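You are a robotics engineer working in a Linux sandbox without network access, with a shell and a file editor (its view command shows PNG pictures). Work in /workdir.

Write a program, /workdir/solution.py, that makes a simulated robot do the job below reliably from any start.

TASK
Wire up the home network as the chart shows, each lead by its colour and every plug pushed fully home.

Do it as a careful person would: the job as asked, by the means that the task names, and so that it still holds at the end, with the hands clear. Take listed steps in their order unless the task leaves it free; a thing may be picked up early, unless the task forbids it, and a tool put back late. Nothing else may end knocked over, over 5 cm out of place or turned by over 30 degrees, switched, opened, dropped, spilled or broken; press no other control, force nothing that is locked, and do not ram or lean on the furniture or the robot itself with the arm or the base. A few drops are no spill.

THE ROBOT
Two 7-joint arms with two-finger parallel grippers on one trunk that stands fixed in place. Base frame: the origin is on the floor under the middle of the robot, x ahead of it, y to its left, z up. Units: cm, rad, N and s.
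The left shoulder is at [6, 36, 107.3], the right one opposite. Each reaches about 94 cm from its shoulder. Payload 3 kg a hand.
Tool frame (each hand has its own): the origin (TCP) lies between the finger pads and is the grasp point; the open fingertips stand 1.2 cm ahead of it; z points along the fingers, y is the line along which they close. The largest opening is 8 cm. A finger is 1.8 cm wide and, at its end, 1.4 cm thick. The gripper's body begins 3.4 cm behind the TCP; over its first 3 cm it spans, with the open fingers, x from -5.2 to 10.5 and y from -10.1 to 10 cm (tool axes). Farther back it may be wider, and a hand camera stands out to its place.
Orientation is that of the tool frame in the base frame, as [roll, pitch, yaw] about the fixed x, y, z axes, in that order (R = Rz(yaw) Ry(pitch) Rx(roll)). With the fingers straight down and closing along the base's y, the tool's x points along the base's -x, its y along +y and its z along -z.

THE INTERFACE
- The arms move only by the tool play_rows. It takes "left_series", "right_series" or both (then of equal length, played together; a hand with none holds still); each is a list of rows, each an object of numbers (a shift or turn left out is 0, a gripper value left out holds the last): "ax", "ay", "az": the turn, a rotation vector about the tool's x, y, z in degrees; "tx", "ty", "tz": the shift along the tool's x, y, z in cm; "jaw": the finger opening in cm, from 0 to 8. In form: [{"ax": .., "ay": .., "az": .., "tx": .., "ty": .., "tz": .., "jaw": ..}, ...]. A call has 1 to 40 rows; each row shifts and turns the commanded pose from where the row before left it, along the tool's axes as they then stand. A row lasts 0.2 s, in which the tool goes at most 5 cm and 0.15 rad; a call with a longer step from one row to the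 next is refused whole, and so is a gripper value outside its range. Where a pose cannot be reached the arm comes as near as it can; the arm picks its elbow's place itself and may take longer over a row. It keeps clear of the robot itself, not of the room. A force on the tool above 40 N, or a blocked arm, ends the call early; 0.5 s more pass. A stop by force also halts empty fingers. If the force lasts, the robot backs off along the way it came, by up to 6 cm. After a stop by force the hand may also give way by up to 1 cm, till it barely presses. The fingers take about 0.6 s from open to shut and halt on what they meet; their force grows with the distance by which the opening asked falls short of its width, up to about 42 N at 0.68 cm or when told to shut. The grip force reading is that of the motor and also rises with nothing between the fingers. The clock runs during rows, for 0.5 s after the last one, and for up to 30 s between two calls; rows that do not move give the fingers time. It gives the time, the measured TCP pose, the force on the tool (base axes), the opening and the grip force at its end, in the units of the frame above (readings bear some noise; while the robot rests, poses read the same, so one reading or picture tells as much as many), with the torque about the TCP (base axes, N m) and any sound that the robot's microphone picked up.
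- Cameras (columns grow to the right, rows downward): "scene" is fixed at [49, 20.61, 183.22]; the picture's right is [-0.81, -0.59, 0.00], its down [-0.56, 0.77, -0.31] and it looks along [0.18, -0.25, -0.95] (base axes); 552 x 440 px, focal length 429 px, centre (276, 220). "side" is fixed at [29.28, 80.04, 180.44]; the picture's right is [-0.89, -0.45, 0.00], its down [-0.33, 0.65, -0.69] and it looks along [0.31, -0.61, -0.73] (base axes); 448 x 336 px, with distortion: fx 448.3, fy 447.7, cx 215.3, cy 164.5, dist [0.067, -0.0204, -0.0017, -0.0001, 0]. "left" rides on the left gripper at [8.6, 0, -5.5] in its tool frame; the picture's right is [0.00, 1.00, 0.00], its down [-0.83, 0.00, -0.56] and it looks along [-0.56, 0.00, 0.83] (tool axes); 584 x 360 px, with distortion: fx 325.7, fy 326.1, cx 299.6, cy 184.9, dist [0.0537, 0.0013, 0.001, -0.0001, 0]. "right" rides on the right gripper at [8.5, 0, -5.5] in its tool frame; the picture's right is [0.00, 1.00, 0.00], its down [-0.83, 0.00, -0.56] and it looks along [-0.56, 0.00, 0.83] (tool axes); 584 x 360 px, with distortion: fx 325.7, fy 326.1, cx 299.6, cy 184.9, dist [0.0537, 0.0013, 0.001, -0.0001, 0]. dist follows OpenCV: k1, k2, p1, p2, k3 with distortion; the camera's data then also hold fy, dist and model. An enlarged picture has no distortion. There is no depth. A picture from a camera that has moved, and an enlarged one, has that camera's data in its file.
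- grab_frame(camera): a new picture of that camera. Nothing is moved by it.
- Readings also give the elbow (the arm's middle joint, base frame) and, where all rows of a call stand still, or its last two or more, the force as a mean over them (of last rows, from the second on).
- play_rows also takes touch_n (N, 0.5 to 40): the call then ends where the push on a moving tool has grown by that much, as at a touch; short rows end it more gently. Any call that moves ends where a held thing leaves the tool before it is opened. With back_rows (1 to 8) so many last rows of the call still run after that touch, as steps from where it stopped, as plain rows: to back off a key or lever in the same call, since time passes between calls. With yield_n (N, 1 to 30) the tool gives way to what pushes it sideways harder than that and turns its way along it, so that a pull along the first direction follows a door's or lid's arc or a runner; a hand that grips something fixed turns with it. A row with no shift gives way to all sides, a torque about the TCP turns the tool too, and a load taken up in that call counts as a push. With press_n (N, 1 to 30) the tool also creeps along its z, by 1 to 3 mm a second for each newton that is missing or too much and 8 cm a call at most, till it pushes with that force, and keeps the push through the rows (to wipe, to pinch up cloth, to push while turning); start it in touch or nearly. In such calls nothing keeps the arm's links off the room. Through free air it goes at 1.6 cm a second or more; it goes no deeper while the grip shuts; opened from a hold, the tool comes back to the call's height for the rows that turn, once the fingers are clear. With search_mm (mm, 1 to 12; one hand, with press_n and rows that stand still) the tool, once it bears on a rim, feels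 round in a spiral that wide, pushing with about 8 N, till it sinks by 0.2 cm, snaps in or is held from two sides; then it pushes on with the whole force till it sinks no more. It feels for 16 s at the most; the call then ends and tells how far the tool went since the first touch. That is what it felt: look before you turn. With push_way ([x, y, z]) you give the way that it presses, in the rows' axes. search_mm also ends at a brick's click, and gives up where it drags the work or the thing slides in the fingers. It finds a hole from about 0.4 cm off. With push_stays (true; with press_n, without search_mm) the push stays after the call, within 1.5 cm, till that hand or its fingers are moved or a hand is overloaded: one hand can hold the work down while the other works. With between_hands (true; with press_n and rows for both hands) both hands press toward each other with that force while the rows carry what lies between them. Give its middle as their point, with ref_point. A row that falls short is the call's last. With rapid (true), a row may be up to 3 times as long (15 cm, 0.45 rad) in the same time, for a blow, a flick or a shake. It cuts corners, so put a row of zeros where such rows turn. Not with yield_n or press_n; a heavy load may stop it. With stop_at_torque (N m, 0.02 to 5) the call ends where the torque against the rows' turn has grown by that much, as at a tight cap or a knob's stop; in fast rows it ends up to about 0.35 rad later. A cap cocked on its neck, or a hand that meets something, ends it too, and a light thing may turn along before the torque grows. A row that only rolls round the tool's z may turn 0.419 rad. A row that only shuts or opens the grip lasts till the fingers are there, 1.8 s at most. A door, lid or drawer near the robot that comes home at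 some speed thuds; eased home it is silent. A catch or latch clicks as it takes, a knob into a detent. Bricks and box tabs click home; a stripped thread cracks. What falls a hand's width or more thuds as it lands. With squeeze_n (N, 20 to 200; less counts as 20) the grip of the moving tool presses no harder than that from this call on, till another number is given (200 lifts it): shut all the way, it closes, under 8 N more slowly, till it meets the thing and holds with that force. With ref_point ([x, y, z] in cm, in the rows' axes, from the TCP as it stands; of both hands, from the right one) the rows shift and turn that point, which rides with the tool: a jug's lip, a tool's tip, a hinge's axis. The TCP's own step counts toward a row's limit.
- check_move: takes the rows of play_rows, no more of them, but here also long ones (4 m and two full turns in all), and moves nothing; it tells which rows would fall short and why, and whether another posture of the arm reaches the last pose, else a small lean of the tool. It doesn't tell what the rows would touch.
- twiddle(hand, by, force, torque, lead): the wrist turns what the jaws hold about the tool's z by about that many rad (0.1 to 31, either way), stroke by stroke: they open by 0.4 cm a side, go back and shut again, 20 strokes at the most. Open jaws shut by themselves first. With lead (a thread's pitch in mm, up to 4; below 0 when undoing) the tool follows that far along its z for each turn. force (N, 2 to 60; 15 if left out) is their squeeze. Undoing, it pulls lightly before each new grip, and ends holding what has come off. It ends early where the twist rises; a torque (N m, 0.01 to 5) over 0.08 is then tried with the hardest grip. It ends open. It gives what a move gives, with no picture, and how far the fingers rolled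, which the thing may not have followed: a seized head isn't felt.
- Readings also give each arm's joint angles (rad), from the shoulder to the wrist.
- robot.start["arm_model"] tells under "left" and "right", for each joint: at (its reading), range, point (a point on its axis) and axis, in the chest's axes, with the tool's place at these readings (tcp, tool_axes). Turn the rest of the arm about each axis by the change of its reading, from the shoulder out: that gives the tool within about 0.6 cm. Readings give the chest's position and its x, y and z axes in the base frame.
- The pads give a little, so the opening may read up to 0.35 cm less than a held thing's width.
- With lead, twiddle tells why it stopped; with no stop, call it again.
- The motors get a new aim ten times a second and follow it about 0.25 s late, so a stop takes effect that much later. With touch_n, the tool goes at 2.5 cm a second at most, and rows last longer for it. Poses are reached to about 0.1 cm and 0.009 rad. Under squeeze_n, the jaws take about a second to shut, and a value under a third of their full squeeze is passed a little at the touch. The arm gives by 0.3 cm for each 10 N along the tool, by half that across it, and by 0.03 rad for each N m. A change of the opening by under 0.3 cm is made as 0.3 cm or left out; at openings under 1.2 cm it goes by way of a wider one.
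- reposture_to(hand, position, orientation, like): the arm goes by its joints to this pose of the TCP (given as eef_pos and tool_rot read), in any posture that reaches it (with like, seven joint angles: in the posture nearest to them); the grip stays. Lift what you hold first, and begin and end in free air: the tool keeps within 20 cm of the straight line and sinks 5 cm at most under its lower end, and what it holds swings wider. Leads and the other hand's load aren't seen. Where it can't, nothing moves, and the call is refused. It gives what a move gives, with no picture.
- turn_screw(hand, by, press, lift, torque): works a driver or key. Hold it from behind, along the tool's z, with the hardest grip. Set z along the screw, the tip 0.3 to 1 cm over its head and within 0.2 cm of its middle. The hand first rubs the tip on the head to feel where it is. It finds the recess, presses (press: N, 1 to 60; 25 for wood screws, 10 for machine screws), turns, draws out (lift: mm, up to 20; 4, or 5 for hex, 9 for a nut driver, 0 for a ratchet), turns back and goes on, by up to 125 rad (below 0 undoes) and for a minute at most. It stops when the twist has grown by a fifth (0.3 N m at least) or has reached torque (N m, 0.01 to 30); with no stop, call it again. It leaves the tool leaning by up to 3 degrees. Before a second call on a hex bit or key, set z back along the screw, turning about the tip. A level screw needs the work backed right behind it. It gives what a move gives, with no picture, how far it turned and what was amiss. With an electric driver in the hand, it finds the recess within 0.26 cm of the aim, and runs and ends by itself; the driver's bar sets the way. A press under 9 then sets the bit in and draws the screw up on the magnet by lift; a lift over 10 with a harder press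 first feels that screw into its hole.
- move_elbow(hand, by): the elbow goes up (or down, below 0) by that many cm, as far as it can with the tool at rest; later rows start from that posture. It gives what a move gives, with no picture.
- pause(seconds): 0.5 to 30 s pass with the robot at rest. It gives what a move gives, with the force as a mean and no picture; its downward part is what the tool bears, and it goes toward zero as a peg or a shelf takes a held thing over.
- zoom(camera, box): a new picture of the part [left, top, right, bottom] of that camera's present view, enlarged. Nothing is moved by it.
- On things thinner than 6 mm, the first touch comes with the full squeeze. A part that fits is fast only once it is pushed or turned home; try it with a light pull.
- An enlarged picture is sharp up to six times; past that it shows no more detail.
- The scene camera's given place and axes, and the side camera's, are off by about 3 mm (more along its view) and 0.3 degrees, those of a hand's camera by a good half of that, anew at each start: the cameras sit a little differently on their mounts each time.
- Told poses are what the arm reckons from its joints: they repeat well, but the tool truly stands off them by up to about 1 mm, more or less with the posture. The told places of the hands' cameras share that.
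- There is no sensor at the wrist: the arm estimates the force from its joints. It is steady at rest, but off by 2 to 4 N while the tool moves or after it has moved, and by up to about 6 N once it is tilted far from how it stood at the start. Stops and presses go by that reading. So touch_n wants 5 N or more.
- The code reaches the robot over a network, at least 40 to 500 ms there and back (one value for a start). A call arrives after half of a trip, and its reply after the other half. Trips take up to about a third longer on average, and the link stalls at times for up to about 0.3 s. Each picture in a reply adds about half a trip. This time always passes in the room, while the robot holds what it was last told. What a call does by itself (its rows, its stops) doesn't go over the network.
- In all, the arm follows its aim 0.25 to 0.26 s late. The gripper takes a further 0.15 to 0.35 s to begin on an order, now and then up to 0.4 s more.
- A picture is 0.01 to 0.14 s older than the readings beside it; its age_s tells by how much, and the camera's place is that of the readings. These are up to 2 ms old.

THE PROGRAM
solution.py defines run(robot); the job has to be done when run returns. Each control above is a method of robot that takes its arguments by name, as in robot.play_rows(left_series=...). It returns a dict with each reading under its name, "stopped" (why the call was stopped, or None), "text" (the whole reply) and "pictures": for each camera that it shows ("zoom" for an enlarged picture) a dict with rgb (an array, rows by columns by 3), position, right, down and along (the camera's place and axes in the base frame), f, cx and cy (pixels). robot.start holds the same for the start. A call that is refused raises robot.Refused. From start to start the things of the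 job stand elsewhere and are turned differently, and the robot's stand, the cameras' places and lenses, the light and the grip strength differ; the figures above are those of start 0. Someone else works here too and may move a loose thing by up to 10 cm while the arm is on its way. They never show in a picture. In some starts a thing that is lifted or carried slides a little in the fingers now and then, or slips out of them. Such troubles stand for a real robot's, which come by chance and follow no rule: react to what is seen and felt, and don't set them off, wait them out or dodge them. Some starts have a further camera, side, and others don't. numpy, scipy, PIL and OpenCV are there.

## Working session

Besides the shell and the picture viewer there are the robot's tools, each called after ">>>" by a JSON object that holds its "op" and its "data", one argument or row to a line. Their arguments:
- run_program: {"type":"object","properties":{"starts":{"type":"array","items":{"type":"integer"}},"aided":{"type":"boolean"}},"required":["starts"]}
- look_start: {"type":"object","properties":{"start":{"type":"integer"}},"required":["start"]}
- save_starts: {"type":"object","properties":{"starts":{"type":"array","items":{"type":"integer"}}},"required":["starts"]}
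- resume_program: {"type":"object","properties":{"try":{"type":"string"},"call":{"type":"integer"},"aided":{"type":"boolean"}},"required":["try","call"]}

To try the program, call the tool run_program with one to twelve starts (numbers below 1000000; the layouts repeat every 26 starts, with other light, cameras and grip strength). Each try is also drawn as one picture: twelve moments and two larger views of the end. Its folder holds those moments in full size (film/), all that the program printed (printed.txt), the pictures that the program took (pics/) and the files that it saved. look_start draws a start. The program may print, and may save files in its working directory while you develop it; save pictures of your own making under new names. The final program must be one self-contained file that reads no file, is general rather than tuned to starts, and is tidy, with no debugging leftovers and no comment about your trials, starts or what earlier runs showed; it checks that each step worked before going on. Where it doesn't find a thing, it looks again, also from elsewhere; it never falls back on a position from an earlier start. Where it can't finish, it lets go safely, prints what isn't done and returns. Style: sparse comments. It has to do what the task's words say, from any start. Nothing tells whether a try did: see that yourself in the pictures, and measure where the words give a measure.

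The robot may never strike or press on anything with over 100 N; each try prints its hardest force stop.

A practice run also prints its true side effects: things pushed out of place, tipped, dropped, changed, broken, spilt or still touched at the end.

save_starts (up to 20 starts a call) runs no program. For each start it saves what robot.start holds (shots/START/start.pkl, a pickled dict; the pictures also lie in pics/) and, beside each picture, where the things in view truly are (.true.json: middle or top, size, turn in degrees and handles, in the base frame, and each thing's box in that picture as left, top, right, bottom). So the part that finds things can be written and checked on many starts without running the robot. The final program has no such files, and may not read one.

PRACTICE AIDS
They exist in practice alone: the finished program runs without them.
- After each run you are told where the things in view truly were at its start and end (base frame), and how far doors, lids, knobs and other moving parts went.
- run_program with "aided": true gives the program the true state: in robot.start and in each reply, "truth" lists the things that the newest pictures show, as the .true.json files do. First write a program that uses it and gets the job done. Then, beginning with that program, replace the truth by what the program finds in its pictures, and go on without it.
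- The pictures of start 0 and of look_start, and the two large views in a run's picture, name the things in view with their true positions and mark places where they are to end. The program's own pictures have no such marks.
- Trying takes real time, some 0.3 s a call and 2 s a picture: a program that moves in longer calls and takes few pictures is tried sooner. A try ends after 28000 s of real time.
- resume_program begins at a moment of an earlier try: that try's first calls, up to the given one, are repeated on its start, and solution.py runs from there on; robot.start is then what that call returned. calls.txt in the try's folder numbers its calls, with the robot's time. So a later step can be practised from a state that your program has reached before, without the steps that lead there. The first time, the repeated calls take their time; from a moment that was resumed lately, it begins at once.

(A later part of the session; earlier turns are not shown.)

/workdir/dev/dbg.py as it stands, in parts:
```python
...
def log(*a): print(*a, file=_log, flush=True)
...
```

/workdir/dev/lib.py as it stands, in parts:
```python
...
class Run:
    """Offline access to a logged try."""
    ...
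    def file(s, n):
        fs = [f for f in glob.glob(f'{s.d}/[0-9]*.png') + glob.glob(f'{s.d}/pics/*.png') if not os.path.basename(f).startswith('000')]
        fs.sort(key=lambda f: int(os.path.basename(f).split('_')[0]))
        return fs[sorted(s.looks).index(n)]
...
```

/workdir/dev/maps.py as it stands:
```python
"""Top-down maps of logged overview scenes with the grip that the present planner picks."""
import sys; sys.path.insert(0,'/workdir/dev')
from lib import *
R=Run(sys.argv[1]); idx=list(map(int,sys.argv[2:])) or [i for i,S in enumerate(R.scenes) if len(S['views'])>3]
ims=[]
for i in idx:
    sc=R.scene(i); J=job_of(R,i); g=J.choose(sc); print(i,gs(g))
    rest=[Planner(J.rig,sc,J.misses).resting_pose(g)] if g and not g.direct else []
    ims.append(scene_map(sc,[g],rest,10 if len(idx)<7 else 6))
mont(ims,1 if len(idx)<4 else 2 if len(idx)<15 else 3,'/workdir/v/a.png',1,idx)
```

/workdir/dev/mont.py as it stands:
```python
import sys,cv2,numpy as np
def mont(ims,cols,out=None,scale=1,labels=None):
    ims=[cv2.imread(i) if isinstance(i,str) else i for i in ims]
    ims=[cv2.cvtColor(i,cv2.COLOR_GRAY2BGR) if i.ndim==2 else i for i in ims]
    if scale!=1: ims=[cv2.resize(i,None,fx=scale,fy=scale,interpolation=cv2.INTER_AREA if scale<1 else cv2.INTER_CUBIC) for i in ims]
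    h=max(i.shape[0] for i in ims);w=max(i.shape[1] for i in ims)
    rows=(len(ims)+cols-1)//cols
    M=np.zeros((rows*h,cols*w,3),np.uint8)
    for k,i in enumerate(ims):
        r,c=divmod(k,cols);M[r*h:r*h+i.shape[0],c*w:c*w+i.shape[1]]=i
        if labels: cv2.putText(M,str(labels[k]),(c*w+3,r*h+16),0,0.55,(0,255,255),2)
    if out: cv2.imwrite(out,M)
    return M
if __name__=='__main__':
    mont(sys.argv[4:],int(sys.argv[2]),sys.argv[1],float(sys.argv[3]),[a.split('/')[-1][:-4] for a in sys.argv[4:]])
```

>>> {"op": "run_program", "data": {
  "starts": [1,2,3,4,5,6,7,8,9,10,11,21],
  "aided": true
}}

```text
start 1: the program crashed; ended at 1753 s after 1237 calls; force stops 8, the hardest at 55 N; side effects: none; picture: runs/011_start1/film.png
truly, at the start (base frame, cm): red lead middle [66.8, 10.5, 74.3]; red plug middle [70.6, 29.3, 74.6], turned -8.0 degrees; red plug middle [65.6, -8.6, 74.6], turned 172.0 degrees; black lead middle [59.3, 19.3, 74.3]; black plug middle [64.3, 38.1, 74.6], turned -5.0 degrees; black plug middle [61.5, 0.0, 74.6], turned 176.0 degrees; yellow lead middle [58.5, 13.5, 74.4]; yellow plug middle [65.7, 31.3, 74.6], turned -18.0 degrees; yellow plug middle [55.6, -5.5, 74.6], turned 165.0 degrees; blue lead middle [69.8, -21.0, 74.3]; blue plug middle [68.6, -1.6, 74.6], turned 9.0 degrees; blue plug middle [74.9, -39.7, 74.6], turned -171.0 degrees; green lead middle [62.5, -34.8, 74.3]; green plug middle [62.0, -15.1, 74.6], turned 13.0 degrees; green plug middle [70.8, -52.7, 74.6], turned -167.0 degrees
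truly, at the end (base frame, cm): red lead middle [66.9, 25.1, 77.2]; red plug middle [76.4, 32.3, 78.1], turned -89.0 degrees; red plug middle [76.6, 16.8, 78.1], turned -91.0 degrees; black lead middle [67.2, 14.0, 76.1]; black plug middle [76.6, 26.7, 78.1], turned -90.0 degrees; black plug middle [76.6, 1.3, 78.2], turned -91.0 degrees; yellow lead middle [66.6, 3.3, 76.1]; yellow plug middle [76.7, 10.3, 78.2], turned -90.0 degrees; yellow plug middle [76.8, -3.8, 78.2], turned -91.0 degrees; blue lead middle [66.7, -17.6, 76.3]; blue plug middle [76.8, -9.1, 78.3], turned -90.0 degrees; blue plug middle [76.8, -25.4, 78.2], turned -91.0 degrees; green lead middle [66.7, -26.9, 76.1]; green plug middle [76.8, -14.3, 78.2], turned -90.0 degrees; green plug middle [76.8, -39.4, 78.2], turned -91.0 degrees
Traceback (most recent call last):
  File "solution.py", line 1394, in run
    print(''.join(_S['steps']), 'real %.0f' % (time.time() - _S['t0']), 'robot %.0f' % _S['last']['time_s'])
                                                                                       ~~~~~~~~~~^^^^^^^^^^
KeyError: 'time_s'

start 2: the program crashed; ended at 727 s after 530 calls; force stops 6, the hardest at 58 N; side effects: none; picture: runs/011_start2/film.png
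truly, at the start (base frame, cm): red lead middle [72.6, 23.6, 74.3]; red plug middle [73.2, 42.8, 74.6], turned 2.0 degrees; red plug middle [74.7, 4.6, 74.6], turned -178.0 degrees; black lead middle [58.4, 22.5, 74.4]; black plug middle [58.6, 41.9, 74.6], turned 10.0 degrees; black plug middle [65.3, 4.3, 74.6], turned -170.0 degrees; yellow lead middle [62.6, 12.1, 74.3]; yellow plug middle [67.2, 31.0, 74.6], turned -9.0 degrees; yellow plug middle [61.4, -7.2, 74.6], turned 171.0 degrees; blue lead middle [72.9, -32.6, 74.3]; blue plug middle [71.0, -13.3, 74.6], turned 12.0 degrees; blue plug middle [78.7, -51.1, 74.6], turned -169.0 degrees; green lead middle [65.3, -27.2, 74.3]; green plug middle [65.4, -7.5, 74.6], turned 11.0 degrees; green plug middle [73.0, -45.3, 74.6], turned -169.0 degrees
truly, at the end (base frame, cm): red lead middle [69.2, 20.3, 76.8]; red plug middle [76.6, 32.2, 78.2], turned -87.0 degrees; red plug middle [76.6, 16.7, 78.2], turned -89.0 degrees; black lead middle [67.1, 14.2, 76.3]; black plug middle [76.6, 26.7, 78.2], turned -89.0 degrees; black plug middle [76.6, 1.3, 78.3], turned -90.0 degrees; yellow lead middle [66.9, 4.4, 76.0]; yellow plug middle [76.8, 10.3, 78.2], turned -91.0 degrees; yellow plug middle [76.8, -3.8, 78.2], turned -90.0 degrees; blue lead middle [66.8, -17.3, 76.1]; blue plug middle [76.8, -9.1, 78.2], turned -90.0 degrees; blue plug middle [76.8, -25.4, 78.2], turned -90.0 degrees; green lead middle [66.8, -27.2, 76.9]; green plug middle [76.7, -14.4, 78.2], turned -87.0 degrees; green plug middle [76.7, -39.4, 78.2], turned -92.0 degrees
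Traceback (most recent call last):
  File "solution.py", line 1394, in run
    print(''.join(_S['steps']), 'real %.0f' % (time.time() - _S['t0']), 'robot %.0f' % _S['last']['time_s'])
                                                                                       ~~~~~~~~~~^^^^^^^^^^
KeyError: 'time_s'

start 3: the program crashed; ended at 850 s after 588 calls; force stops 0; side effects: none; picture: runs/011_start3/film.png
truly, at the start (base frame, cm): red lead middle [68.0, 22.8, 74.3]; red plug middle [69.8, 41.9, 74.6], turned -2.0 degrees; red plug middle [68.7, 3.7, 74.6], turned 178.0 degrees; black lead middle [59.8, 16.8, 74.3]; black plug middle [61.5, 36.2, 74.6], turned 5.0 degrees; black plug middle [65.1, -1.9, 74.6], turned -175.0 degrees; yellow lead middle [72.7, 32.3, 74.3]; yellow plug middle [75.1, 51.5, 74.6], turned -2.0 degrees; yellow plug middle [73.9, 12.9, 74.6], turned 178.0 degrees; blue lead middle [70.1, -23.0, 74.3]; blue plug middle [74.1, -4.0, 74.6], turned -6.0 degrees; blue plug middle [70.1, -42.4, 74.6], turned 174.0 degrees; green lead middle [55.3, -22.8, 74.3]; green plug middle [60.8, -3.9, 74.6], turned -4.0 degrees; green plug middle [57.8, -42.4, 74.6], turned 175.0 degrees
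truly, at the end (base frame, cm): red lead middle [66.8, 29.6, 76.2]; red plug middle [76.6, 37.3, 78.2], turned -90.0 degrees; red plug middle [76.6, 21.7, 78.2], turned -90.0 degrees; black lead middle [67.1, 19.1, 76.0]; black plug middle [76.6, 31.7, 78.2], turned -89.0 degrees; black plug middle [76.6, 6.3, 78.1], turned -90.0 degrees; yellow lead middle [66.6, 8.3, 76.2]; yellow plug middle [76.8, 15.3, 78.2], turned -89.0 degrees; yellow plug middle [76.8, 1.1, 78.2], turned -91.0 degrees; blue lead middle [66.6, -12.4, 76.6]; blue plug middle [76.8, -4.1, 78.2], turned -89.0 degrees; blue plug middle [76.8, -20.4, 78.2], turned -91.0 degrees; green lead middle [66.6, -21.8, 76.1]; green plug middle [76.7, -9.3, 78.2], turned -88.0 degrees; green plug middle [76.8, -34.4, 78.2], turned -91.0 degrees
Traceback (most recent call last):
  File "solution.py", line 1394, in run
    print(''.join(_S['steps']), 'real %.0f' % (time.time() - _S['t0']), 'robot %.0f' % _S['last']['time_s'])
                                                                                       ~~~~~~~~~~^^^^^^^^^^
KeyError: 'time_s'

start 4: the program crashed; ended at 2057 s after 1531 calls; force stops 0; side effects: none; picture: runs/011_start4/film.png
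truly, at the start (base frame, cm): red lead middle [68.7, 25.7, 74.3]; red plug middle [71.7, 44.6, 74.6], turned -5.0 degrees; red plug middle [68.2, 6.6, 74.6], turned 175.0 degrees; black lead middle [55.6, 30.4, 74.3]; black plug middle [62.9, 48.5, 74.6], turned -11.0 degrees; black plug middle [55.5, 10.8, 74.6], turned 174.0 degrees; yellow lead middle [57.6, 24.7, 74.3]; yellow plug middle [58.9, 44.1, 74.7], turned 3.0 degrees; yellow plug middle [59.2, 5.3, 74.6], turned 178.0 degrees; blue lead middle [71.7, -18.2, 74.3]; blue plug middle [71.6, 1.2, 74.6], turned 6.0 degrees; blue plug middle [75.7, -37.2, 74.6], turned -174.0 degrees; green lead middle [62.9, -20.4, 74.3]; green plug middle [65.5, -0.9, 74.6], turned 4.0 degrees; green plug middle [68.2, -39.4, 74.6], turned -176.0 degrees
truly, at the end (base frame, cm): red lead middle [66.8, 34.5, 76.2]; red plug middle [76.6, 42.3, 78.2], turned -90.0 degrees; red plug middle [76.6, 26.7, 78.3], turned -90.0 degrees; black lead middle [67.0, 24.0, 76.5]; black plug middle [76.6, 36.7, 78.2], turned -89.0 degrees; black plug middle [76.6, 11.3, 78.2], turned -89.0 degrees; yellow lead middle [50.9, 22.5, 73.5]; yellow plug middle [54.3, 40.8, 74.7], turned 63.0 degrees; yellow plug middle [57.0, 5.2, 74.7], turned -147.0 degrees; blue lead middle [66.7, -7.1, 76.2]; blue plug middle [76.8, 0.9, 78.2], turned -90.0 degrees; blue plug middle [76.8, -15.4, 78.2], turned -90.0 degrees; green lead middle [66.7, -16.8, 76.0]; green plug middle [76.8, -4.3, 78.2], turned -90.0 degrees; green plug middle [76.8, -29.4, 78.2], turned -91.0 degrees
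Not done: too many attempts failed
Traceback (most recent call last):
  File "solution.py", line 1394, in run
    print(''.join(_S['steps']), 'real %.0f' % (time.time() - _S['t0']), 'robot %.0f' % _S['last']['time_s'])
                                                                                       ~~~~~~~~~~^^^^^^^^^^
KeyError: 'time_s'

start 5: the program crashed; ended at 575 s after 460 calls; force stops 0; side effects: none; picture: runs/011_start5/film.png
truly, at the start (base frame, cm): red lead middle [72.2, 12.9, 74.3]; red plug middle [72.8, 32.1, 74.6], turned 2.0 degrees; red plug middle [74.1, -6.1, 74.6], turned -178.0 degrees; black lead middle [52.3, 12.2, 74.2]; black plug middle [56.2, 31.2, 74.6], turned -1.0 degrees; black plug middle [55.5, -7.0, 74.6], turned 179.0 degrees; yellow lead middle [66.1, 13.7, 74.3]; yellow plug middle [66.9, 33.1, 74.6], turned 3.0 degrees; yellow plug middle [69.0, -5.4, 74.6], turned -177.0 degrees; blue lead middle [67.6, -32.7, 74.3]; blue plug middle [70.9, -13.6, 74.6], turned -4.0 degrees; blue plug middle [68.3, -52.1, 74.6], turned 176.0 degrees; green lead middle [61.1, -40.3, 74.3]; green plug middle [63.7, -20.7, 74.6], turned 4.0 degrees; green plug middle [66.5, -59.2, 74.6], turned -176.0 degrees
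truly, at the end (base frame, cm): red lead middle [66.7, 19.7, 76.8]; red plug middle [76.6, 27.3, 78.2], turned 115.0 degrees; red plug middle [76.6, 11.7, 78.2], turned -90.0 degrees; black lead middle [67.0, 9.0, 76.5]; black plug middle [76.6, 21.7, 78.3], turned -89.0 degrees; black plug middle [76.6, -3.6, 78.2], turned -91.0 degrees; yellow lead middle [66.6, -1.8, 76.1]; yellow plug middle [76.8, 5.3, 78.2], turned -90.0 degrees; yellow plug middle [76.8, -8.8, 78.2], turned -90.0 degrees; blue lead middle [66.9, -21.5, 76.3]; blue plug middle [76.8, -14.1, 78.2], turned -90.0 degrees; blue plug middle [76.8, -30.4, 78.3], turned -90.0 degrees; green lead middle [66.7, -32.0, 76.1]; green plug middle [76.8, -19.3, 78.2], turned -88.0 degrees; green plug middle [76.8, -44.4, 78.2], turned -91.0 degrees
Traceback (most recent call last):
  File "solution.py", line 1394, in run
    print(''.join(_S['steps']), 'real %.0f' % (time.time() - _S['t0']), 'robot %.0f' % _S['last']['time_s'])
                                                                                       ~~~~~~~~~~^^^^^^^^^^
KeyError: 'time_s'

start 6: the program crashed; ended at 1055 s after 657 calls; force stops 2, the hardest at 55 N; side effects: none; picture: runs/011_start6/film.png
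truly, at the start (base frame, cm): red lead middle [72.8, 14.2, 74.3]; red plug middle [75.1, 33.2, 74.6], turned -3.0 degrees; red plug middle [73.0, -5.0, 74.6], turned 177.0 degrees; black lead middle [64.9, 16.5, 74.3]; black plug middle [67.1, 35.9, 74.6], turned 4.0 degrees; black plug middle [69.8, -2.3, 74.6], turned -176.0 degrees; yellow lead middle [55.6, 9.9, 74.3]; yellow plug middle [59.9, 28.8, 74.6], turned -7.0 degrees; yellow plug middle [54.9, -9.4, 74.6], turned 172.0 degrees; blue lead middle [69.0, -34.0, 74.3]; blue plug middle [71.0, -14.7, 74.6], turned 0.0 degrees; blue plug middle [71.0, -53.3, 74.6], turned 180.0 degrees; green lead middle [57.6, -33.1, 74.3]; green plug middle [63.4, -14.3, 74.6], turned -5.0 degrees; green plug middle [59.8, -52.7, 74.6], turned 175.0 degrees
truly, at the end (base frame, cm): red lead middle [67.4, 17.4, 76.3]; red plug middle [76.6, 27.3, 78.2], turned -90.0 degrees; red plug middle [76.5, 11.7, 78.2], turned -89.0 degrees; black lead middle [68.1, 11.5, 76.3]; black plug middle [76.6, 21.7, 78.3], turned -90.0 degrees; black plug middle [76.5, -3.6, 78.2], turned -93.0 degrees; yellow lead middle [66.5, -1.6, 76.6]; yellow plug middle [76.8, 5.3, 78.2], turned -90.0 degrees; yellow plug middle [76.7, -8.9, 78.2], turned -91.0 degrees; blue lead middle [66.8, -22.2, 76.0]; blue plug middle [76.8, -14.1, 78.2], turned -90.0 degrees; blue plug middle [76.8, -30.5, 78.2], turned -90.0 degrees; green lead middle [66.7, -31.9, 76.1]; green plug middle [76.8, -19.3, 78.2], turned -90.0 degrees; green plug middle [76.8, -44.5, 78.2], turned -90.0 degrees
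Traceback (most recent call last):
  File "solution.py", line 1394, in run
    print(''.join(_S['steps']), 'real %.0f' % (time.time() - _S['t0']), 'robot %.0f' % _S['last']['time_s'])
                                                                                       ~~~~~~~~~~^^^^^^^^^^
KeyError: 'time_s'

start 7: the program crashed; ended at 670 s after 456 calls; force stops 0; side effects: none; picture: runs/011_start7/film.png
truly, at the start (base frame, cm): red lead middle [72.9, 18.5, 74.3]; red plug middle [75.6, 37.4, 74.6], turned -4.0 degrees; red plug middle [72.8, -0.7, 74.6], turned 176.0 degrees; black lead middle [56.1, 27.6, 74.3]; black plug middle [63.9, 45.4, 74.6], turned -13.0 degrees; black plug middle [55.2, 8.2, 74.6], turned 167.0 degrees; yellow lead middle [71.1, 30.6, 74.3]; yellow plug middle [77.9, 48.8, 74.6], turned -15.0 degrees; yellow plug middle [67.8, 11.6, 74.6], turned 165.0 degrees; blue lead middle [66.6, -23.1, 74.4]; blue plug middle [68.1, -4.3, 74.6], turned -5.0 degrees; blue plug middle [71.8, -41.2, 74.6], turned -170.0 degrees; green lead middle [67.3, -31.1, 74.3]; green plug middle [72.6, -12.3, 74.6], turned -3.0 degrees; green plug middle [70.1, -50.7, 74.6], turned 178.0 degrees
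truly, at the end (base frame, cm): red lead middle [66.8, 29.6, 76.2]; red plug middle [76.6, 37.3, 78.2], turned -90.0 degrees; red plug middle [76.6, 21.7, 78.2], turned -91.0 degrees; black lead middle [67.0, 19.0, 76.5]; black plug middle [76.6, 31.7, 78.2], turned -90.0 degrees; black plug middle [76.6, 6.3, 78.2], turned -91.0 degrees; yellow lead middle [66.6, 8.0, 76.1]; yellow plug middle [76.8, 15.3, 78.2], turned -89.0 degrees; yellow plug middle [76.8, 1.1, 78.2], turned -90.0 degrees; blue lead middle [66.7, -12.3, 76.3]; blue plug middle [76.8, -4.1, 78.2], turned -89.0 degrees; blue plug middle [76.8, -20.5, 78.2], turned -90.0 degrees; green lead middle [66.7, -21.5, 76.1]; green plug middle [76.8, -9.3, 78.2], turned -89.0 degrees; green plug middle [76.8, -34.5, 78.2], turned -91.0 degrees
Traceback (most recent call last):
  File "solution.py", line 1394, in run
    print(''.join(_S['steps']), 'real %.0f' % (time.time() - _S['t0']), 'robot %.0f' % _S['last']['time_s'])
                                                                                       ~~~~~~~~~~^^^^^^^^^^
KeyError: 'time_s'

start 8: the program crashed; ended at 958 s after 620 calls; force stops 0; side effects: none; picture: runs/011_start8/film.png
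truly, at the start (base frame, cm): red lead middle [71.2, 20.7, 74.3]; red plug middle [72.8, 39.8, 74.6], turned -1.0 degrees; red plug middle [72.2, 1.6, 74.6], turned 179.0 degrees; black lead middle [59.5, 20.1, 74.3]; black plug middle [64.0, 39.0, 74.6], turned -3.0 degrees; black plug middle [62.1, 0.8, 74.6], turned 177.0 degrees; yellow lead middle [66.1, 23.0, 74.3]; yellow plug middle [68.6, 42.2, 74.6], turned -2.0 degrees; yellow plug middle [67.0, 3.6, 74.6], turned 178.0 degrees; blue lead middle [72.4, -34.4, 74.3]; blue plug middle [74.4, -15.1, 74.6], turned 0.0 degrees; blue plug middle [74.5, -53.7, 74.6], turned -180.0 degrees; green lead middle [54.2, -27.3, 74.3]; green plug middle [58.0, -8.0, 74.6], turned 1.0 degrees; green plug middle [58.4, -46.6, 74.6], turned -179.0 degrees
truly, at the end (base frame, cm): red lead middle [66.9, 24.0, 76.2]; red plug middle [76.6, 32.3, 78.2], turned -90.0 degrees; red plug middle [76.6, 16.7, 78.2], turned -89.0 degrees; black lead middle [66.9, 14.2, 76.2]; black plug middle [76.6, 26.6, 78.2], turned -88.0 degrees; black plug middle [76.6, 1.4, 78.2], turned -92.0 degrees; yellow lead middle [66.7, 3.0, 76.2]; yellow plug middle [76.8, 10.3, 78.3], turned -90.0 degrees; yellow plug middle [76.8, -3.9, 78.2], turned -90.0 degrees; blue lead middle [72.8, -12.4, 77.6]; blue plug middle [76.7, -9.1, 78.2], turned -89.0 degrees; blue plug middle [76.8, -25.5, 78.2], turned -91.0 degrees; green lead middle [66.7, -27.0, 76.2]; green plug middle [76.8, -14.3, 78.2], turned -90.0 degrees; green plug middle [76.8, -39.5, 78.2], turned -90.0 degrees
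Traceback (most recent call last):
  File "solution.py", line 1394, in run
    print(''.join(_S['steps']), 'real %.0f' % (time.time() - _S['t0']), 'robot %.0f' % _S['last']['time_s'])
                                                                                       ~~~~~~~~~~^^^^^^^^^^
KeyError: 'time_s'

start 9: the program crashed; ended at 790 s after 506 calls; force stops 0; side effects: none; picture: runs/011_start9/film.png
truly, at the start (base frame, cm): red lead middle [73.4, 21.5, 74.3]; red plug middle [76.7, 40.4, 74.6], turned -6.0 degrees; red plug middle [72.6, 2.3, 74.6], turned 174.0 degrees; black lead middle [66.5, 28.9, 74.7]; black plug middle [70.5, 47.9, 74.6], turned -2.0 degrees; black plug middle [69.2, 9.6, 74.6], turned 178.0 degrees; yellow lead middle [65.9, 21.2, 74.3]; yellow plug middle [68.3, 40.4, 74.6], turned -2.0 degrees; yellow plug middle [67.0, 1.8, 74.6], turned 178.0 degrees; blue lead middle [70.7, -30.9, 74.3]; blue plug middle [73.3, -11.7, 74.6], turned -2.0 degrees; blue plug middle [72.0, -50.2, 74.6], turned 178.0 degrees; green lead middle [54.2, -16.6, 74.3]; green plug middle [56.4, 3.0, 74.6], turned 5.0 degrees; green plug middle [60.0, -35.5, 74.6], turned -175.0 degrees
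truly, at the end (base frame, cm): red lead middle [68.9, 20.5, 77.0]; red plug middle [76.6, 32.3, 78.2], turned -89.0 degrees; red plug middle [76.6, 16.7, 78.2], turned -89.0 degrees; black lead middle [67.1, 13.9, 76.5]; black plug middle [76.6, 26.7, 78.2], turned -89.0 degrees; black plug middle [76.6, 1.3, 78.2], turned -89.0 degrees; yellow lead middle [67.0, 4.6, 76.0]; yellow plug middle [76.7, 10.3, 78.2], turned -90.0 degrees; yellow plug middle [76.8, -3.9, 78.2], turned -91.0 degrees; blue lead middle [66.7, -17.0, 76.4]; blue plug middle [76.8, -9.1, 78.3], turned -90.0 degrees; blue plug middle [76.8, -25.5, 78.2], turned -90.0 degrees; green lead middle [66.6, -27.0, 76.1]; green plug middle [76.7, -14.3, 78.2], turned -88.0 degrees; green plug middle [76.7, -39.5, 78.2], turned -90.0 degrees
Traceback (most recent call last):
  File "solution.py", line 1394, in run
    print(''.join(_S['steps']), 'real %.0f' % (time.time() - _S['t0']), 'robot %.0f' % _S['last']['time_s'])
                                                                                       ~~~~~~~~~~^^^^^^^^^^
KeyError: 'time_s'

start 10: the program crashed; ended at 795 s after 586 calls; force stops 0; side effects: none; picture: runs/011_start10/film.png
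truly, at the start (base frame, cm): red lead middle [71.9, 16.8, 74.3]; red plug middle [73.7, 35.8, 74.6], turned -1.0 degrees; red plug middle [72.7, -2.4, 74.6], turned 179.0 degrees; black lead middle [58.9, 17.2, 74.3]; black plug middle [62.6, 36.3, 74.6], turned 0.0 degrees; black plug middle [62.4, -1.9, 74.6], turned 180.0 degrees; yellow lead middle [67.1, 17.3, 74.3]; yellow plug middle [68.6, 36.6, 74.6], turned 1.0 degrees; yellow plug middle [69.1, -2.0, 74.6], turned -179.0 degrees; blue lead middle [62.3, -28.8, 74.3]; blue plug middle [69.9, -10.9, 74.6], turned -17.0 degrees; blue plug middle [58.5, -47.8, 74.6], turned 163.0 degrees; green lead middle [70.4, -33.7, 74.3]; green plug middle [74.0, -14.3, 74.6], turned 1.0 degrees; green plug middle [74.8, -52.9, 74.6], turned -179.0 degrees
truly, at the end (base frame, cm): red lead middle [66.8, 24.7, 76.2]; red plug middle [76.6, 32.3, 78.2], turned -90.0 degrees; red plug middle [76.5, 16.7, 78.2], turned -90.0 degrees; black lead middle [67.2, 12.8, 76.4]; black plug middle [76.6, 26.6, 78.2], turned -88.0 degrees; black plug middle [76.6, 1.4, 78.2], turned -92.0 degrees; yellow lead middle [66.7, 3.3, 76.9]; yellow plug middle [76.8, 10.3, 78.3], turned 90.0 degrees; yellow plug middle [76.8, -3.9, 78.2], turned 91.0 degrees; blue lead middle [66.7, -17.3, 76.4]; blue plug middle [76.7, -9.1, 78.3], turned -90.0 degrees; blue plug middle [76.8, -25.5, 78.2], turned -90.0 degrees; green lead middle [66.6, -26.9, 76.1]; green plug middle [76.8, -14.3, 78.2], turned -89.0 degrees; green plug middle [76.7, -39.5, 78.2], turned -91.0 degrees
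Traceback (most recent call last):
  File "solution.py", line 1394, in run
    print(''.join(_S['steps']), 'real %.0f' % (time.time() - _S['t0']), 'robot %.0f' % _S['last']['time_s'])
                                                                                       ~~~~~~~~~~^^^^^^^^^^
KeyError: 'time_s'

start 11: the program crashed; ended at 771 s after 552 calls; force stops 0; side effects: none; picture: runs/011_start11/film.png
truly, at the start (base frame, cm): red lead middle [70.0, 11.5, 74.3]; red plug middle [74.7, 30.1, 74.6], turned -10.0 degrees; red plug middle [67.9, -7.6, 74.6], turned 170.0 degrees; black lead middle [50.8, 4.9, 74.1]; black plug middle [53.9, 24.0, 74.6], turned 1.0 degrees; black plug middle [54.7, -14.2, 74.6], turned -179.0 degrees; yellow lead middle [70.9, 22.3, 74.4]; yellow plug middle [78.7, 40.0, 74.6], turned -18.0 degrees; yellow plug middle [66.7, 3.4, 74.6], turned 162.0 degrees; blue lead middle [75.0, -38.3, 74.3]; blue plug middle [71.8, -18.8, 74.6], turned 16.0 degrees; blue plug middle [82.1, -56.0, 74.6], turned -164.0 degrees; green lead middle [56.1, -22.1, 74.3]; green plug middle [57.9, -2.3, 74.6], turned 5.0 degrees; green plug middle [61.5, -40.7, 74.6], turned -175.0 degrees
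truly, at the end (base frame, cm): red lead middle [66.8, 19.6, 76.2]; red plug middle [76.6, 27.3, 78.2], turned -90.0 degrees; red plug middle [76.6, 11.7, 78.2], turned -90.0 degrees; black lead middle [67.0, 9.0, 76.2]; black plug middle [76.6, 21.6, 78.2], turned -88.0 degrees; black plug middle [76.6, -3.6, 78.2], turned -92.0 degrees; yellow lead middle [66.6, -1.4, 76.3]; yellow plug middle [76.7, 5.3, 78.2], turned -91.0 degrees; yellow plug middle [76.8, -8.9, 78.2], turned -91.0 degrees; blue lead middle [67.1, -23.5, 76.1]; blue plug middle [76.8, -14.1, 78.2], turned -89.0 degrees; blue plug middle [76.8, -30.5, 78.2], turned -90.0 degrees; green lead middle [66.7, -32.4, 76.2]; green plug middle [76.7, -19.3, 78.3], turned -90.0 degrees; green plug middle [76.8, -44.5, 78.2], turned -91.0 degrees
Traceback (most recent call last):
  File "solution.py", line 1394, in run
    print(''.join(_S['steps']), 'real %.0f' % (time.time() - _S['t0']), 'robot %.0f' % _S['last']['time_s'])
                                                                                       ~~~~~~~~~~^^^^^^^^^^
KeyError: 'time_s'

start 21: the program crashed; ended at 765 s after 589 calls; force stops 0; side effects: none; picture: runs/011_start21/film.png
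truly, at the start (base frame, cm): red lead middle [70.5, 31.9, 74.3]; red plug middle [71.6, 51.0, 74.6], turned 0.0 degrees; red plug middle [71.9, 12.8, 74.6], turned -180.0 degrees; black lead middle [65.5, 17.6, 74.3]; black plug middle [62.1, 36.8, 74.6], turned -2.0 degrees; black plug middle [60.4, -1.4, 74.6], turned 177.0 degrees; yellow lead middle [61.5, 27.4, 74.3]; yellow plug middle [67.0, 46.0, 74.6], turned -11.0 degrees; yellow plug middle [59.6, 8.1, 74.6], turned 169.0 degrees; blue lead middle [75.3, -23.6, 74.3]; blue plug middle [71.1, -4.3, 74.6], turned 18.0 degrees; blue plug middle [82.9, -41.0, 74.6], turned -162.0 degrees; green lead middle [60.7, -18.2, 74.3]; green plug middle [66.5, 0.6, 74.6], turned -5.0 degrees; green plug middle [62.9, -37.8, 74.6], turned 175.0 degrees
truly, at the end (base frame, cm): red lead middle [67.0, 34.0, 76.2]; red plug middle [76.6, 42.3, 78.2], turned -90.0 degrees; red plug middle [76.6, 26.7, 78.3], turned -90.0 degrees; black lead middle [68.5, 25.9, 77.2]; black plug middle [76.6, 36.7, 78.2], turned -90.0 degrees; black plug middle [76.6, 11.3, 78.2], turned -91.0 degrees; yellow lead middle [66.6, 13.2, 76.4]; yellow plug middle [76.8, 20.3, 78.3], turned -90.0 degrees; yellow plug middle [76.8, 6.1, 78.2], turned -91.0 degrees; blue lead middle [67.2, -8.4, 76.1]; blue plug middle [76.8, 0.9, 78.2], turned -89.0 degrees; blue plug middle [76.8, -15.5, 78.2], turned -90.0 degrees; green lead middle [66.6, -16.9, 76.2]; green plug middle [76.7, -4.3, 78.3], turned -90.0 degrees; green plug middle [76.8, -29.5, 78.2], turned -91.0 degrees
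Traceback (most recent call last):
  File "solution.py", line 1394, in run
    print(''.join(_S['steps']), 'real %.0f' % (time.time() - _S['t0']), 'robot %.0f' % _S['last']['time_s'])
                                                                                       ~~~~~~~~~~^^^^^^^^^^
KeyError: 'time_s'
```

```bash
cd /workdir; sed -i "s/, 'robot %.0f' % _S\['last'\]\['time_s'\])/)/" dev/dbg.py; cat > dev/keep.sh <<'E'
#!/bin/bash
for d in /workdir/runs/$1_start*; do n=/workdir/data/$(basename $d); mkdir -p $n; cp $d/pics/* $d/log.txt $d/dbg.pkl $d/calls.txt $n/ 2>/dev/null; done
E
chmod +x dev/keep.sh; dev/keep.sh 011; cat > dev/summ.py <<'E'
import sys,re,glob
for d in sorted(glob.glob(f'/workdir/data/{sys.argv[1]}_start*'),key=lambda d:int(d.split('start')[-1])):
    o=[];sc=0
    for l in open(d+'/log.txt'):
        w=l.split()
        if not w: continue
        if w[0]=='SCENE': sc=int(w[1]); real=w[3]
        elif w[0]=='CONFIRM': o.append(' %d:'%sc+('?' if w[1]=='None' else w[1][:3]+(w[3][4:] if w[2]=='direct' else '~' if w[2]=='pinch' else '=')))
        elif w[0]=='CHOOSE' and w[1]=='None': o.append(' %d:none'%sc)
        elif w[:2]==['TAKE','False']: o.append('!T')
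        elif w[:2]==['PLUGIN','False']: o.append('!P')
        elif w[0]=='REPOSTURE': o.append(' Q')
        elif w[0]=='UNSEATED': o.append(' U'+w[1])
        elif w[0]=='Traceback': o.append(' CRASH')
        elif w[0][0]=='#' and 'stopped' in l and 'touch_n' not in l and 'search_mm' not in l: o.append('[slip]' if 'left the' in l or 'slip' in l else '[stop]')
        elif w[0][0]=='#' and re.search(r'\bpop\b',l): o.append('[pop]')
        elif w[0][0]=='#' and 'SHORT' in l: o.append('[s]')
    print(d.split('start')[-1],real,re.sub(r'(\[s\])+','[s]',''.join(o)))
E
python3 dev/summ.py 011
```

```text
1 r3284  0:blu~ 2:red~ 4:gre9 6:gre7 8:blu~ 11:blu6 13:blu~ 15:blu~ 17:blu8 19:red0 21:red2!P 23:red2 25:bla1 27:bla~[pop] U1 U1 30:yel~ 32:bla~!T 34:bla~!T 36:bla~!T 38:? 41:bla~!T 44:bla~!T 46:bla4!T 48:yel~[stop][stop][stop][stop][stop][stop][stop][stop][stop][stop] U6 U6 U7[stop][stop] 51:blu~[stop][stop] U2 U2 54:gre7[pop] 56:red2 58:blu6[pop] 60:yel3 62:yel~ 64:yel5!T 66:bla~ 68:yel~ 71:yel5!T 73:yel~ 76:yel5!T 78:yel~ 80:yel5!T 82:yel5!T 84:bla~ 86:yel5 88:bla4 90:bla~ 92:bla~ Q 94:bla~ 97:bla1
2 r1448  0:red0 2:red~ 4:blu~ 6:red~ 8:red2 10:gre7 12:gre~ 14:gre~ 16:gre9 18:yel~ 20:blu6 22:blu~[stop][stop][stop][stop][stop][stop][stop][stop][stop] U6 U6[stop][stop] 25:blu8 27:blu6[pop] 29:yel5 31:yel3 33:bla1 35:bla4
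3 r1665  0:yel3 2:yel5 4:blu~ 6:red~ 8:bla~ 10:red0 12:red~ 14:red2!P 16:red2 18:blu6!P 20:gre7 22:gre9 24:bla~ 26:blu6 28:blu8 30:bla~ 32:bla1 34:bla~ 36:bla4
4 r2812  0:blu~ 2:red~ 4:gre7 6:gre9[slip]!P 8:gre9 10:red0 12:red2 14:yel5!P 16:bla1 18:bla~ 20:bla4 22:blu~ 24:blu6 26:blu8 28:yel5!T 30:yel5!T 32:yel3!T Q 34:yel5!T 36:yel3!T 38:yel5!T 40:yel3!T 42:yel5!T 44:yel3!T 46:yel5!T 48:yel5!T 50:yel3!T 52:yel3!T Q 54:yel5!T 56:yel3!T 58:yel5!T 60:yel3!T 62:yel5!T 64:yel3!T 66:yel5!T 68:yel3!T Q 70:yel5!T 72:yel3!T 74:yel5!T 76:yel5!T 78:yel5!T 80:yel3!T 82:yel3!T 84:yel5!T 86:yel3!T 88:yel3!T Q 90:yel3!T 92:yel3!T 94:yel3!T 96:yel3!T Q 98:yel3!T 100:yel3!T 102:yel3!T 104:yel3!T Q 106:yel5!T 108:yel3!T 110:yel3!T 112:yel3!T Q 114:yel5!T 116:yel3!T 118:yel5!T
5 r1159  0:red~ 3:blu~ 5:yel3 7:yel5 9:gre7 11:gre9 13:red0 15:red~ 17:red2 19:blu6 21:blu~ 23:blu8 25:bla4 27:bla~ 29:bla1
6 r1860  0:red~ 2:blu~ 4:bla1 6:bla~ 8:bla~ 10:bla~ 12:blu6 14:blu~ 17:blu8 19:gre9 21:gre7 23:red~ 25:bla4 27:red2 29:yel5[s] 31:red~[stop] 33:red~[stop] 35:yel3 37:? 41:red~[pop] U1 U1 46:bla1 48:red0
7 r1246  0:red~ 2:yel5 4:yel~ Q 6:yel3 8:gre9 10:gre~ 12:gre7 14:red0 16:red~ 18:red2 20:blu6 22:blu~ 24:blu8 26:bla4 28:bla1
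8 r2031  0:blu= 2:red0 4:red~ 6:red2!P 8:yel5!P 10:red2!P 12:red2 14:blu8 16:blu6 18:bla4 20:bla1 22:yel5!P 24:yel5!P 26:gre9 28:gre7 30:yel5 32:yel~ 34:yel~ 36:yel3[s]
9 r1414  0:red0 2:red~ 4:blu= 6:red2 8:bla1 10:bla~ 12:bla~ 14:yel5 16:yel3 18:bla~ 20:bla4 22:blu= 24:blu~ 26:gre7 28:gre9 30:blu8 32:blu6
10 r1578  0:gre9 2:gre~ 4:red~ 6:gre7 8:yel~ 10:bla4 12:bla~ 14:bla1 16:red2 18:red0 20:yel~ 22:blu= 24:yel~ 26:blu= 28:yel5!P 30:blu8 32:blu6 34:yel5 36:yel3
11 r1469  0:yel3!P 2:blu~ 4:red~ 6:blu6 8:blu~ 10:blu8 12:red0 Q 14:red2 16:gre9 18:gre7 20:yel5!P 22:bla1 24:bla4 26:yel5!P 28:yel5 30:yel~ 32:yel3
21 r1469  0:blu~ 2:red0 4:blu6 6:blu~ 8:blu8 10:bla4 12:bla1 14:red~[pop] U1 U1 17:bla~ 19:bla=!T Q 21:red2 23:bla1 25:yel5[slip]!P 27:gre9 29:gre~ 31:gre~ 33:gre7 35:yel5 37:yel~ 39:yel3
```

```bash
cd /workdir; cat > dev/lg.sh <<'E'
#!/bin/bash
# usage: lg.sh run_start scene [lines] [width]
awk -v s=$2 '$1=="SCENE"{on=($2==s)} on' /workdir/data/$1/log.txt | grep -v -E "^SCENE|^  near|TEXT" | sed -E 's/ +/ /g; s/stopped in row//; s/\((left|right) hand\)//; s/the force on the tool/force/; s/array//g; s/ t[0-9]+ / /' | cut -c1-${4:-150} | head -${3:-30}
E
chmod +x dev/lg.sh; dev/lg.sh 011_start2 22 22 190; echo; dev/lg.sh 011_start1 48 14 190; python3 dev/maps.py data/011_start2 20 22 25 >/dev/null
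```

```text
 CHOOSE blue pinch port8 right cost6.5 [ -7.3 -64.2 1.3 -24.5 5. ] open3.0 behind2.2 flip0
 #325 r 6 [ -7.19 -64.21 8.3 -24.98 4.87 0.21] w 8.0 F [-1. -1. 1.] q0.4,0.6,-0.3
 CONFIRM blue pinch port8 right cost7.4 [ -7.2 -64.1 1.3 -25.5 5. ] open3.0 behind2.3 flip0
 #328 r 5 [ -7.21 -64.01 3.47 -25.44 4.93 0.21] w 3.01 F [ 1. -2. 2.] q0.4,0.8,-0.3
 #329 r 5 [ -7.18 -64.03 1.61 -25.38 4.81 -0.26] w 3.01 F [-1. -1. 2.] {'touch_n': 8} q0.4,0.8,-0.3
 #330 r 9 [ -7.22 -64.09 1.22 -25.27 5.1 -0.09] w 3.01 F [-1. 1. 3.] {'touch_n': 6}  7 : force changed q0.4,0.8,-0.3
 #331 r 2 [ -7.15 -64.01 1.21 -25.73 5.21 -0.09] w 3.01 F [ 2. -2. 3.] q0.4,0.8,-0.3
 #332 r 1 [ -7.16 -64.01 1.21 -25.84 5.21 -0.09] w 0.29 F [ 1. -2. 3.] q0.4,0.8,-0.3
 TAKE True
 REST [-16. -58.05 2.37 -22.02 5. 0. ]
 #333 r 16 [-16.08 -58.08 2.43 -21.83 4.87 -0.09] w 0.29 F [ 2. -1. 2.] q0.5,0.6,-0.3
 #334 r 1 [-15.97 -58.03 2.53 -21.83 4.98 0.02] w 2.11 F [3. 0. 2.] q0.5,0.6,-0.3
 #335 r 10 [-15.19 -57.68 11.12 -22.23 5.1 0.38] w 2.08 F [ 8. -0. -2.]  9 : force passed its limit at 58 N (the readings are from after the stop); the commanded pose is now the measured one
 #336 l 4 [-15.93 21.52 27.94 -0.17 -5.27 -0.44] w 8.0 F [-1. -0. -0.]  3 : force passed its limit at 54 N (the readings are from after the stop); the commanded pose is now the measured one 
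 #336 r 4 [-13.87 -58.13 14.21 -21.94 3.9 0.61] w 2.11 F [ 6. -3. -3.]  3 : force passed its limit at 54 N (the readings are from after the stop); the commanded pose is now the measured one 
 #337 l 12 [-16.39 18.5 27.83 -0.17 -5.27 -0.44] w 8.0 F [-2. 0. 1.]  3 : force passed its limit at 47 N (the readings are from after the stop); the commanded pose is now the measured one q0
 #337 r 12 [-13.7 -57.82 14.88 -17.88 3.38 1.41] w 2.11 F [ 7. -5. -5.]  3 : force passed its limit at 47 N (the readings are from after the stop); the commanded pose is now the measured one
 #340 l 9 [-17.26 16.47 27.48 -0.06 -5.5 -0.49] w 8.0 F [-2. 1. 0.]  2 : force passed its limit at 47 N (the readings are from after the stop); the commanded pose is now the measured one q0.
 #340 r 9 [-13.92 -58.02 14.87 -15.36 2.98 2.1 ] w 2.05 F [ 9. 0. -5.]  2 : force passed its limit at 47 N (the readings are from after the stop); the commanded pose is now the measured one 
 #343 l 6 [-16.7 13.95 27.59 -0.11 -6.99 -0.61] w 8.0 F [-1. 0. -1.]  3 : force passed its limit at 47 N (the readings are from after the stop); the commanded pose is now the measured one q0
 #343 r 6 [-13.17 -59.18 16.09 -12.03 0.69 2.61] w 1.63 F [ 7. 4. -5.]  3 : force passed its limit at 47 N (the readings are from after the stop); the commanded pose is now the measured one 
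 #345 inhand []

 CHOOSE yellow direct port3 left cost18.7 [-12.9 -3.1 1.5 81. 11.1] open2.2 behind0.0 flip0
 #635 l 6 [-12.85 -3.16 8.51 80.7 11.12 -0.21] w 8.0 F [ 0. -0. 0.] q1.0,0.8,-0.8
 CONFIRM yellow pinch port3 left cost8.9 [-13.5 -6.5 1.3 78.9 5. ] open1.6 behind2.4 flip0
 #638 l 6 [-13.55 -6.55 3.49 78.81 4.7 0.09] w 1.57 F [-0. -1. 1.] q0.9,0.8,-0.7
 #639 l 5 [-13.58 -6.55 1.7 79.33 5.1 -0.09] w 1.57 F [0. 0. 1.] {'touch_n': 8} q0.9,0.8,-0.7
 #640 l 10 [-13.54 -6.54 1.26 78.81 5.1 -0.09] w 1.57 F [-0. -0. 1.] {'touch_n': 6}  7 : force changed q0.9,0.9,-0.7
 #641 l 2 [-13.54 -6.54 1.26 78.81 5.1 -0.09] w 1.57 F [-0. -0. 1.] q0.9,0.9,-0.7
 #642 l 1 [-13.54 -6.54 1.27 78.81 4.7 0.21] w 0.36 F [-1. -0. 1.] q0.9,0.9,-0.7
 TAKE True
 REST [-19. -2.02 1.87 30.57 5. 0. ]
 #643 l 18 [-16.55 -4.12 4.81 34.81 6.19 -1.29] w 0.35 F [ 4. -4. 0.]  13 : force passed its limit at 52 N (the readings are from after the stop); the commanded pose is now the measured one 
 #644 l 1 [-16.07 -4.51 4.96 35.04 6.19 -1.41] w 1.9 F [ 6. -6. 0.] q0.7,0.6,-0.5
 #645 l 9 [-15.76 -5.31 9.77 34.64 7.39 -2.1 ] w 1.92 F [ 9. -3. -0.]  6 : force passed its limit at 46 N (the readings are from after the stop); the commanded pose is now the measured one q
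 #646 l 5 [-14.17 -6.48 11.74 33.26 8.08 -5.31] w 5.94 F [ 7. -4. -3.]  2 : force passed its limit at 48 N (the readings are from after the stop); the commanded pose is now the measured one 
```

View /workdir/v/a.png

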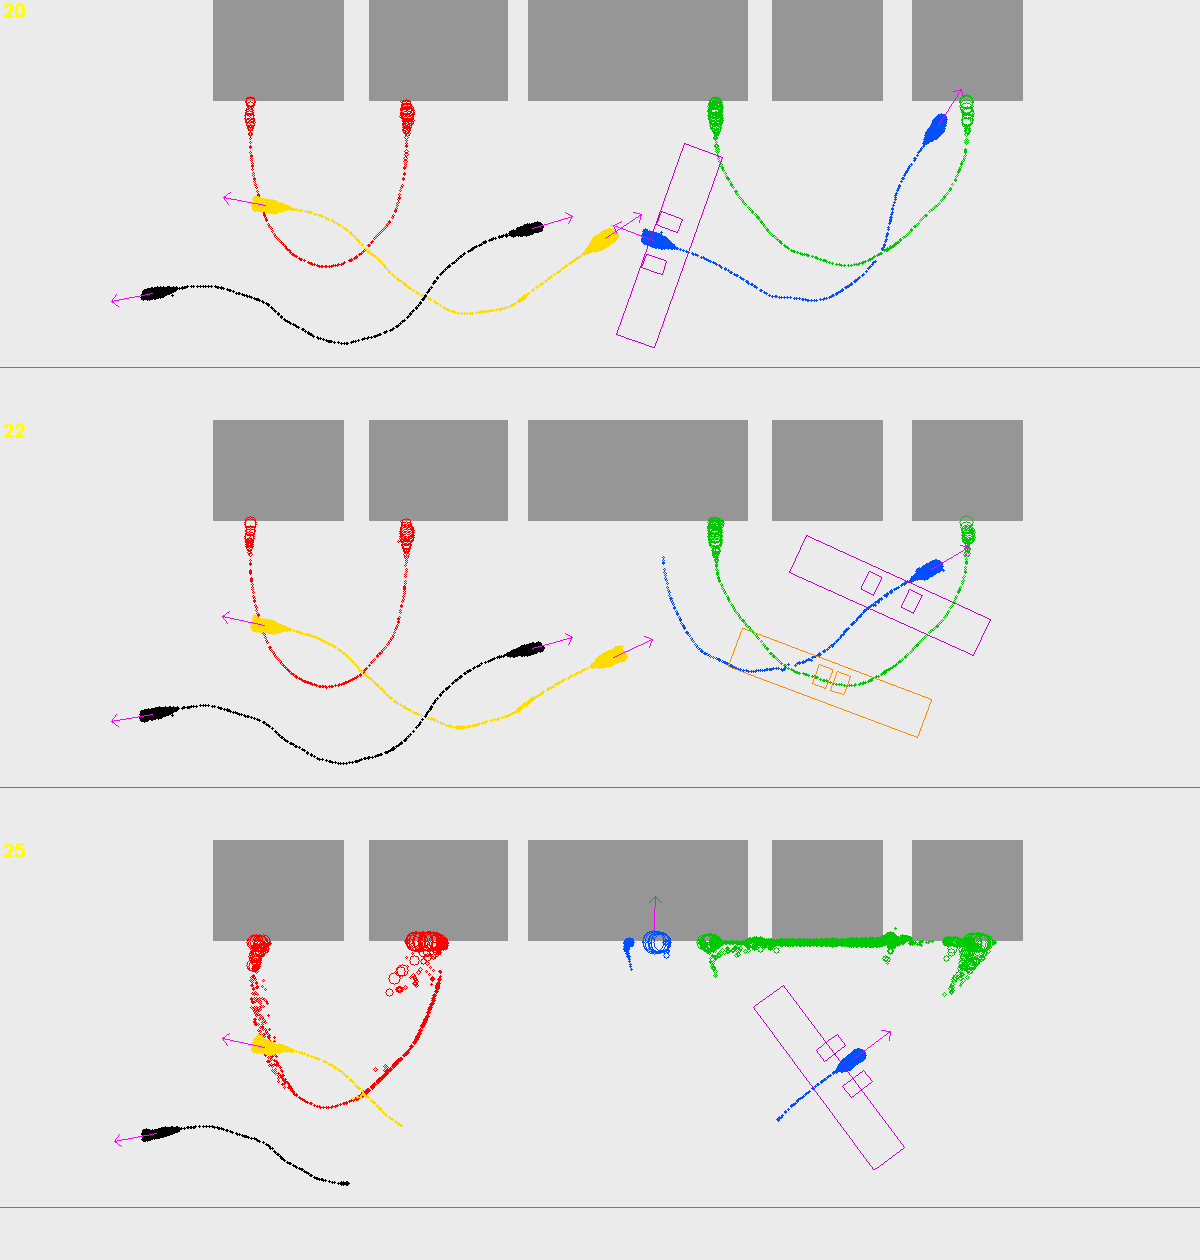

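```bash
cd /workdir; cat > dev/pp.py <<'E'
import sys; sys.path.insert(0,'/workdir/dev')
from lib import *
ims=[];lab=[]
for a in sys.argv[3:]:
    d,ns=a.split(':'); R=Run('data/'+d)
    for n in map(int,ns.split(',')):
        n=min(k for k in R.looks if k>=n); ims.append(R.file(n)); lab.append(f'{d[9:]}#{n}')
mont(ims,int(sys.argv[1]),'/workdir/v/a.png',float(sys.argv[2]),lab)
E
python3 dev/pp.py 2 1 011_start2:339,345 011_start1:648,654; ls runs/011_start2/film | head -20 | tr '\n' ' '
```

```text
00_0s.png 01_37s.png 02_61s.png 03_95s.png 04_137s.png 05_173s.png 06_245s.png 07_306s.png 08_424s.png 09_587s.png 10_654s.png 11_727s.png 
```

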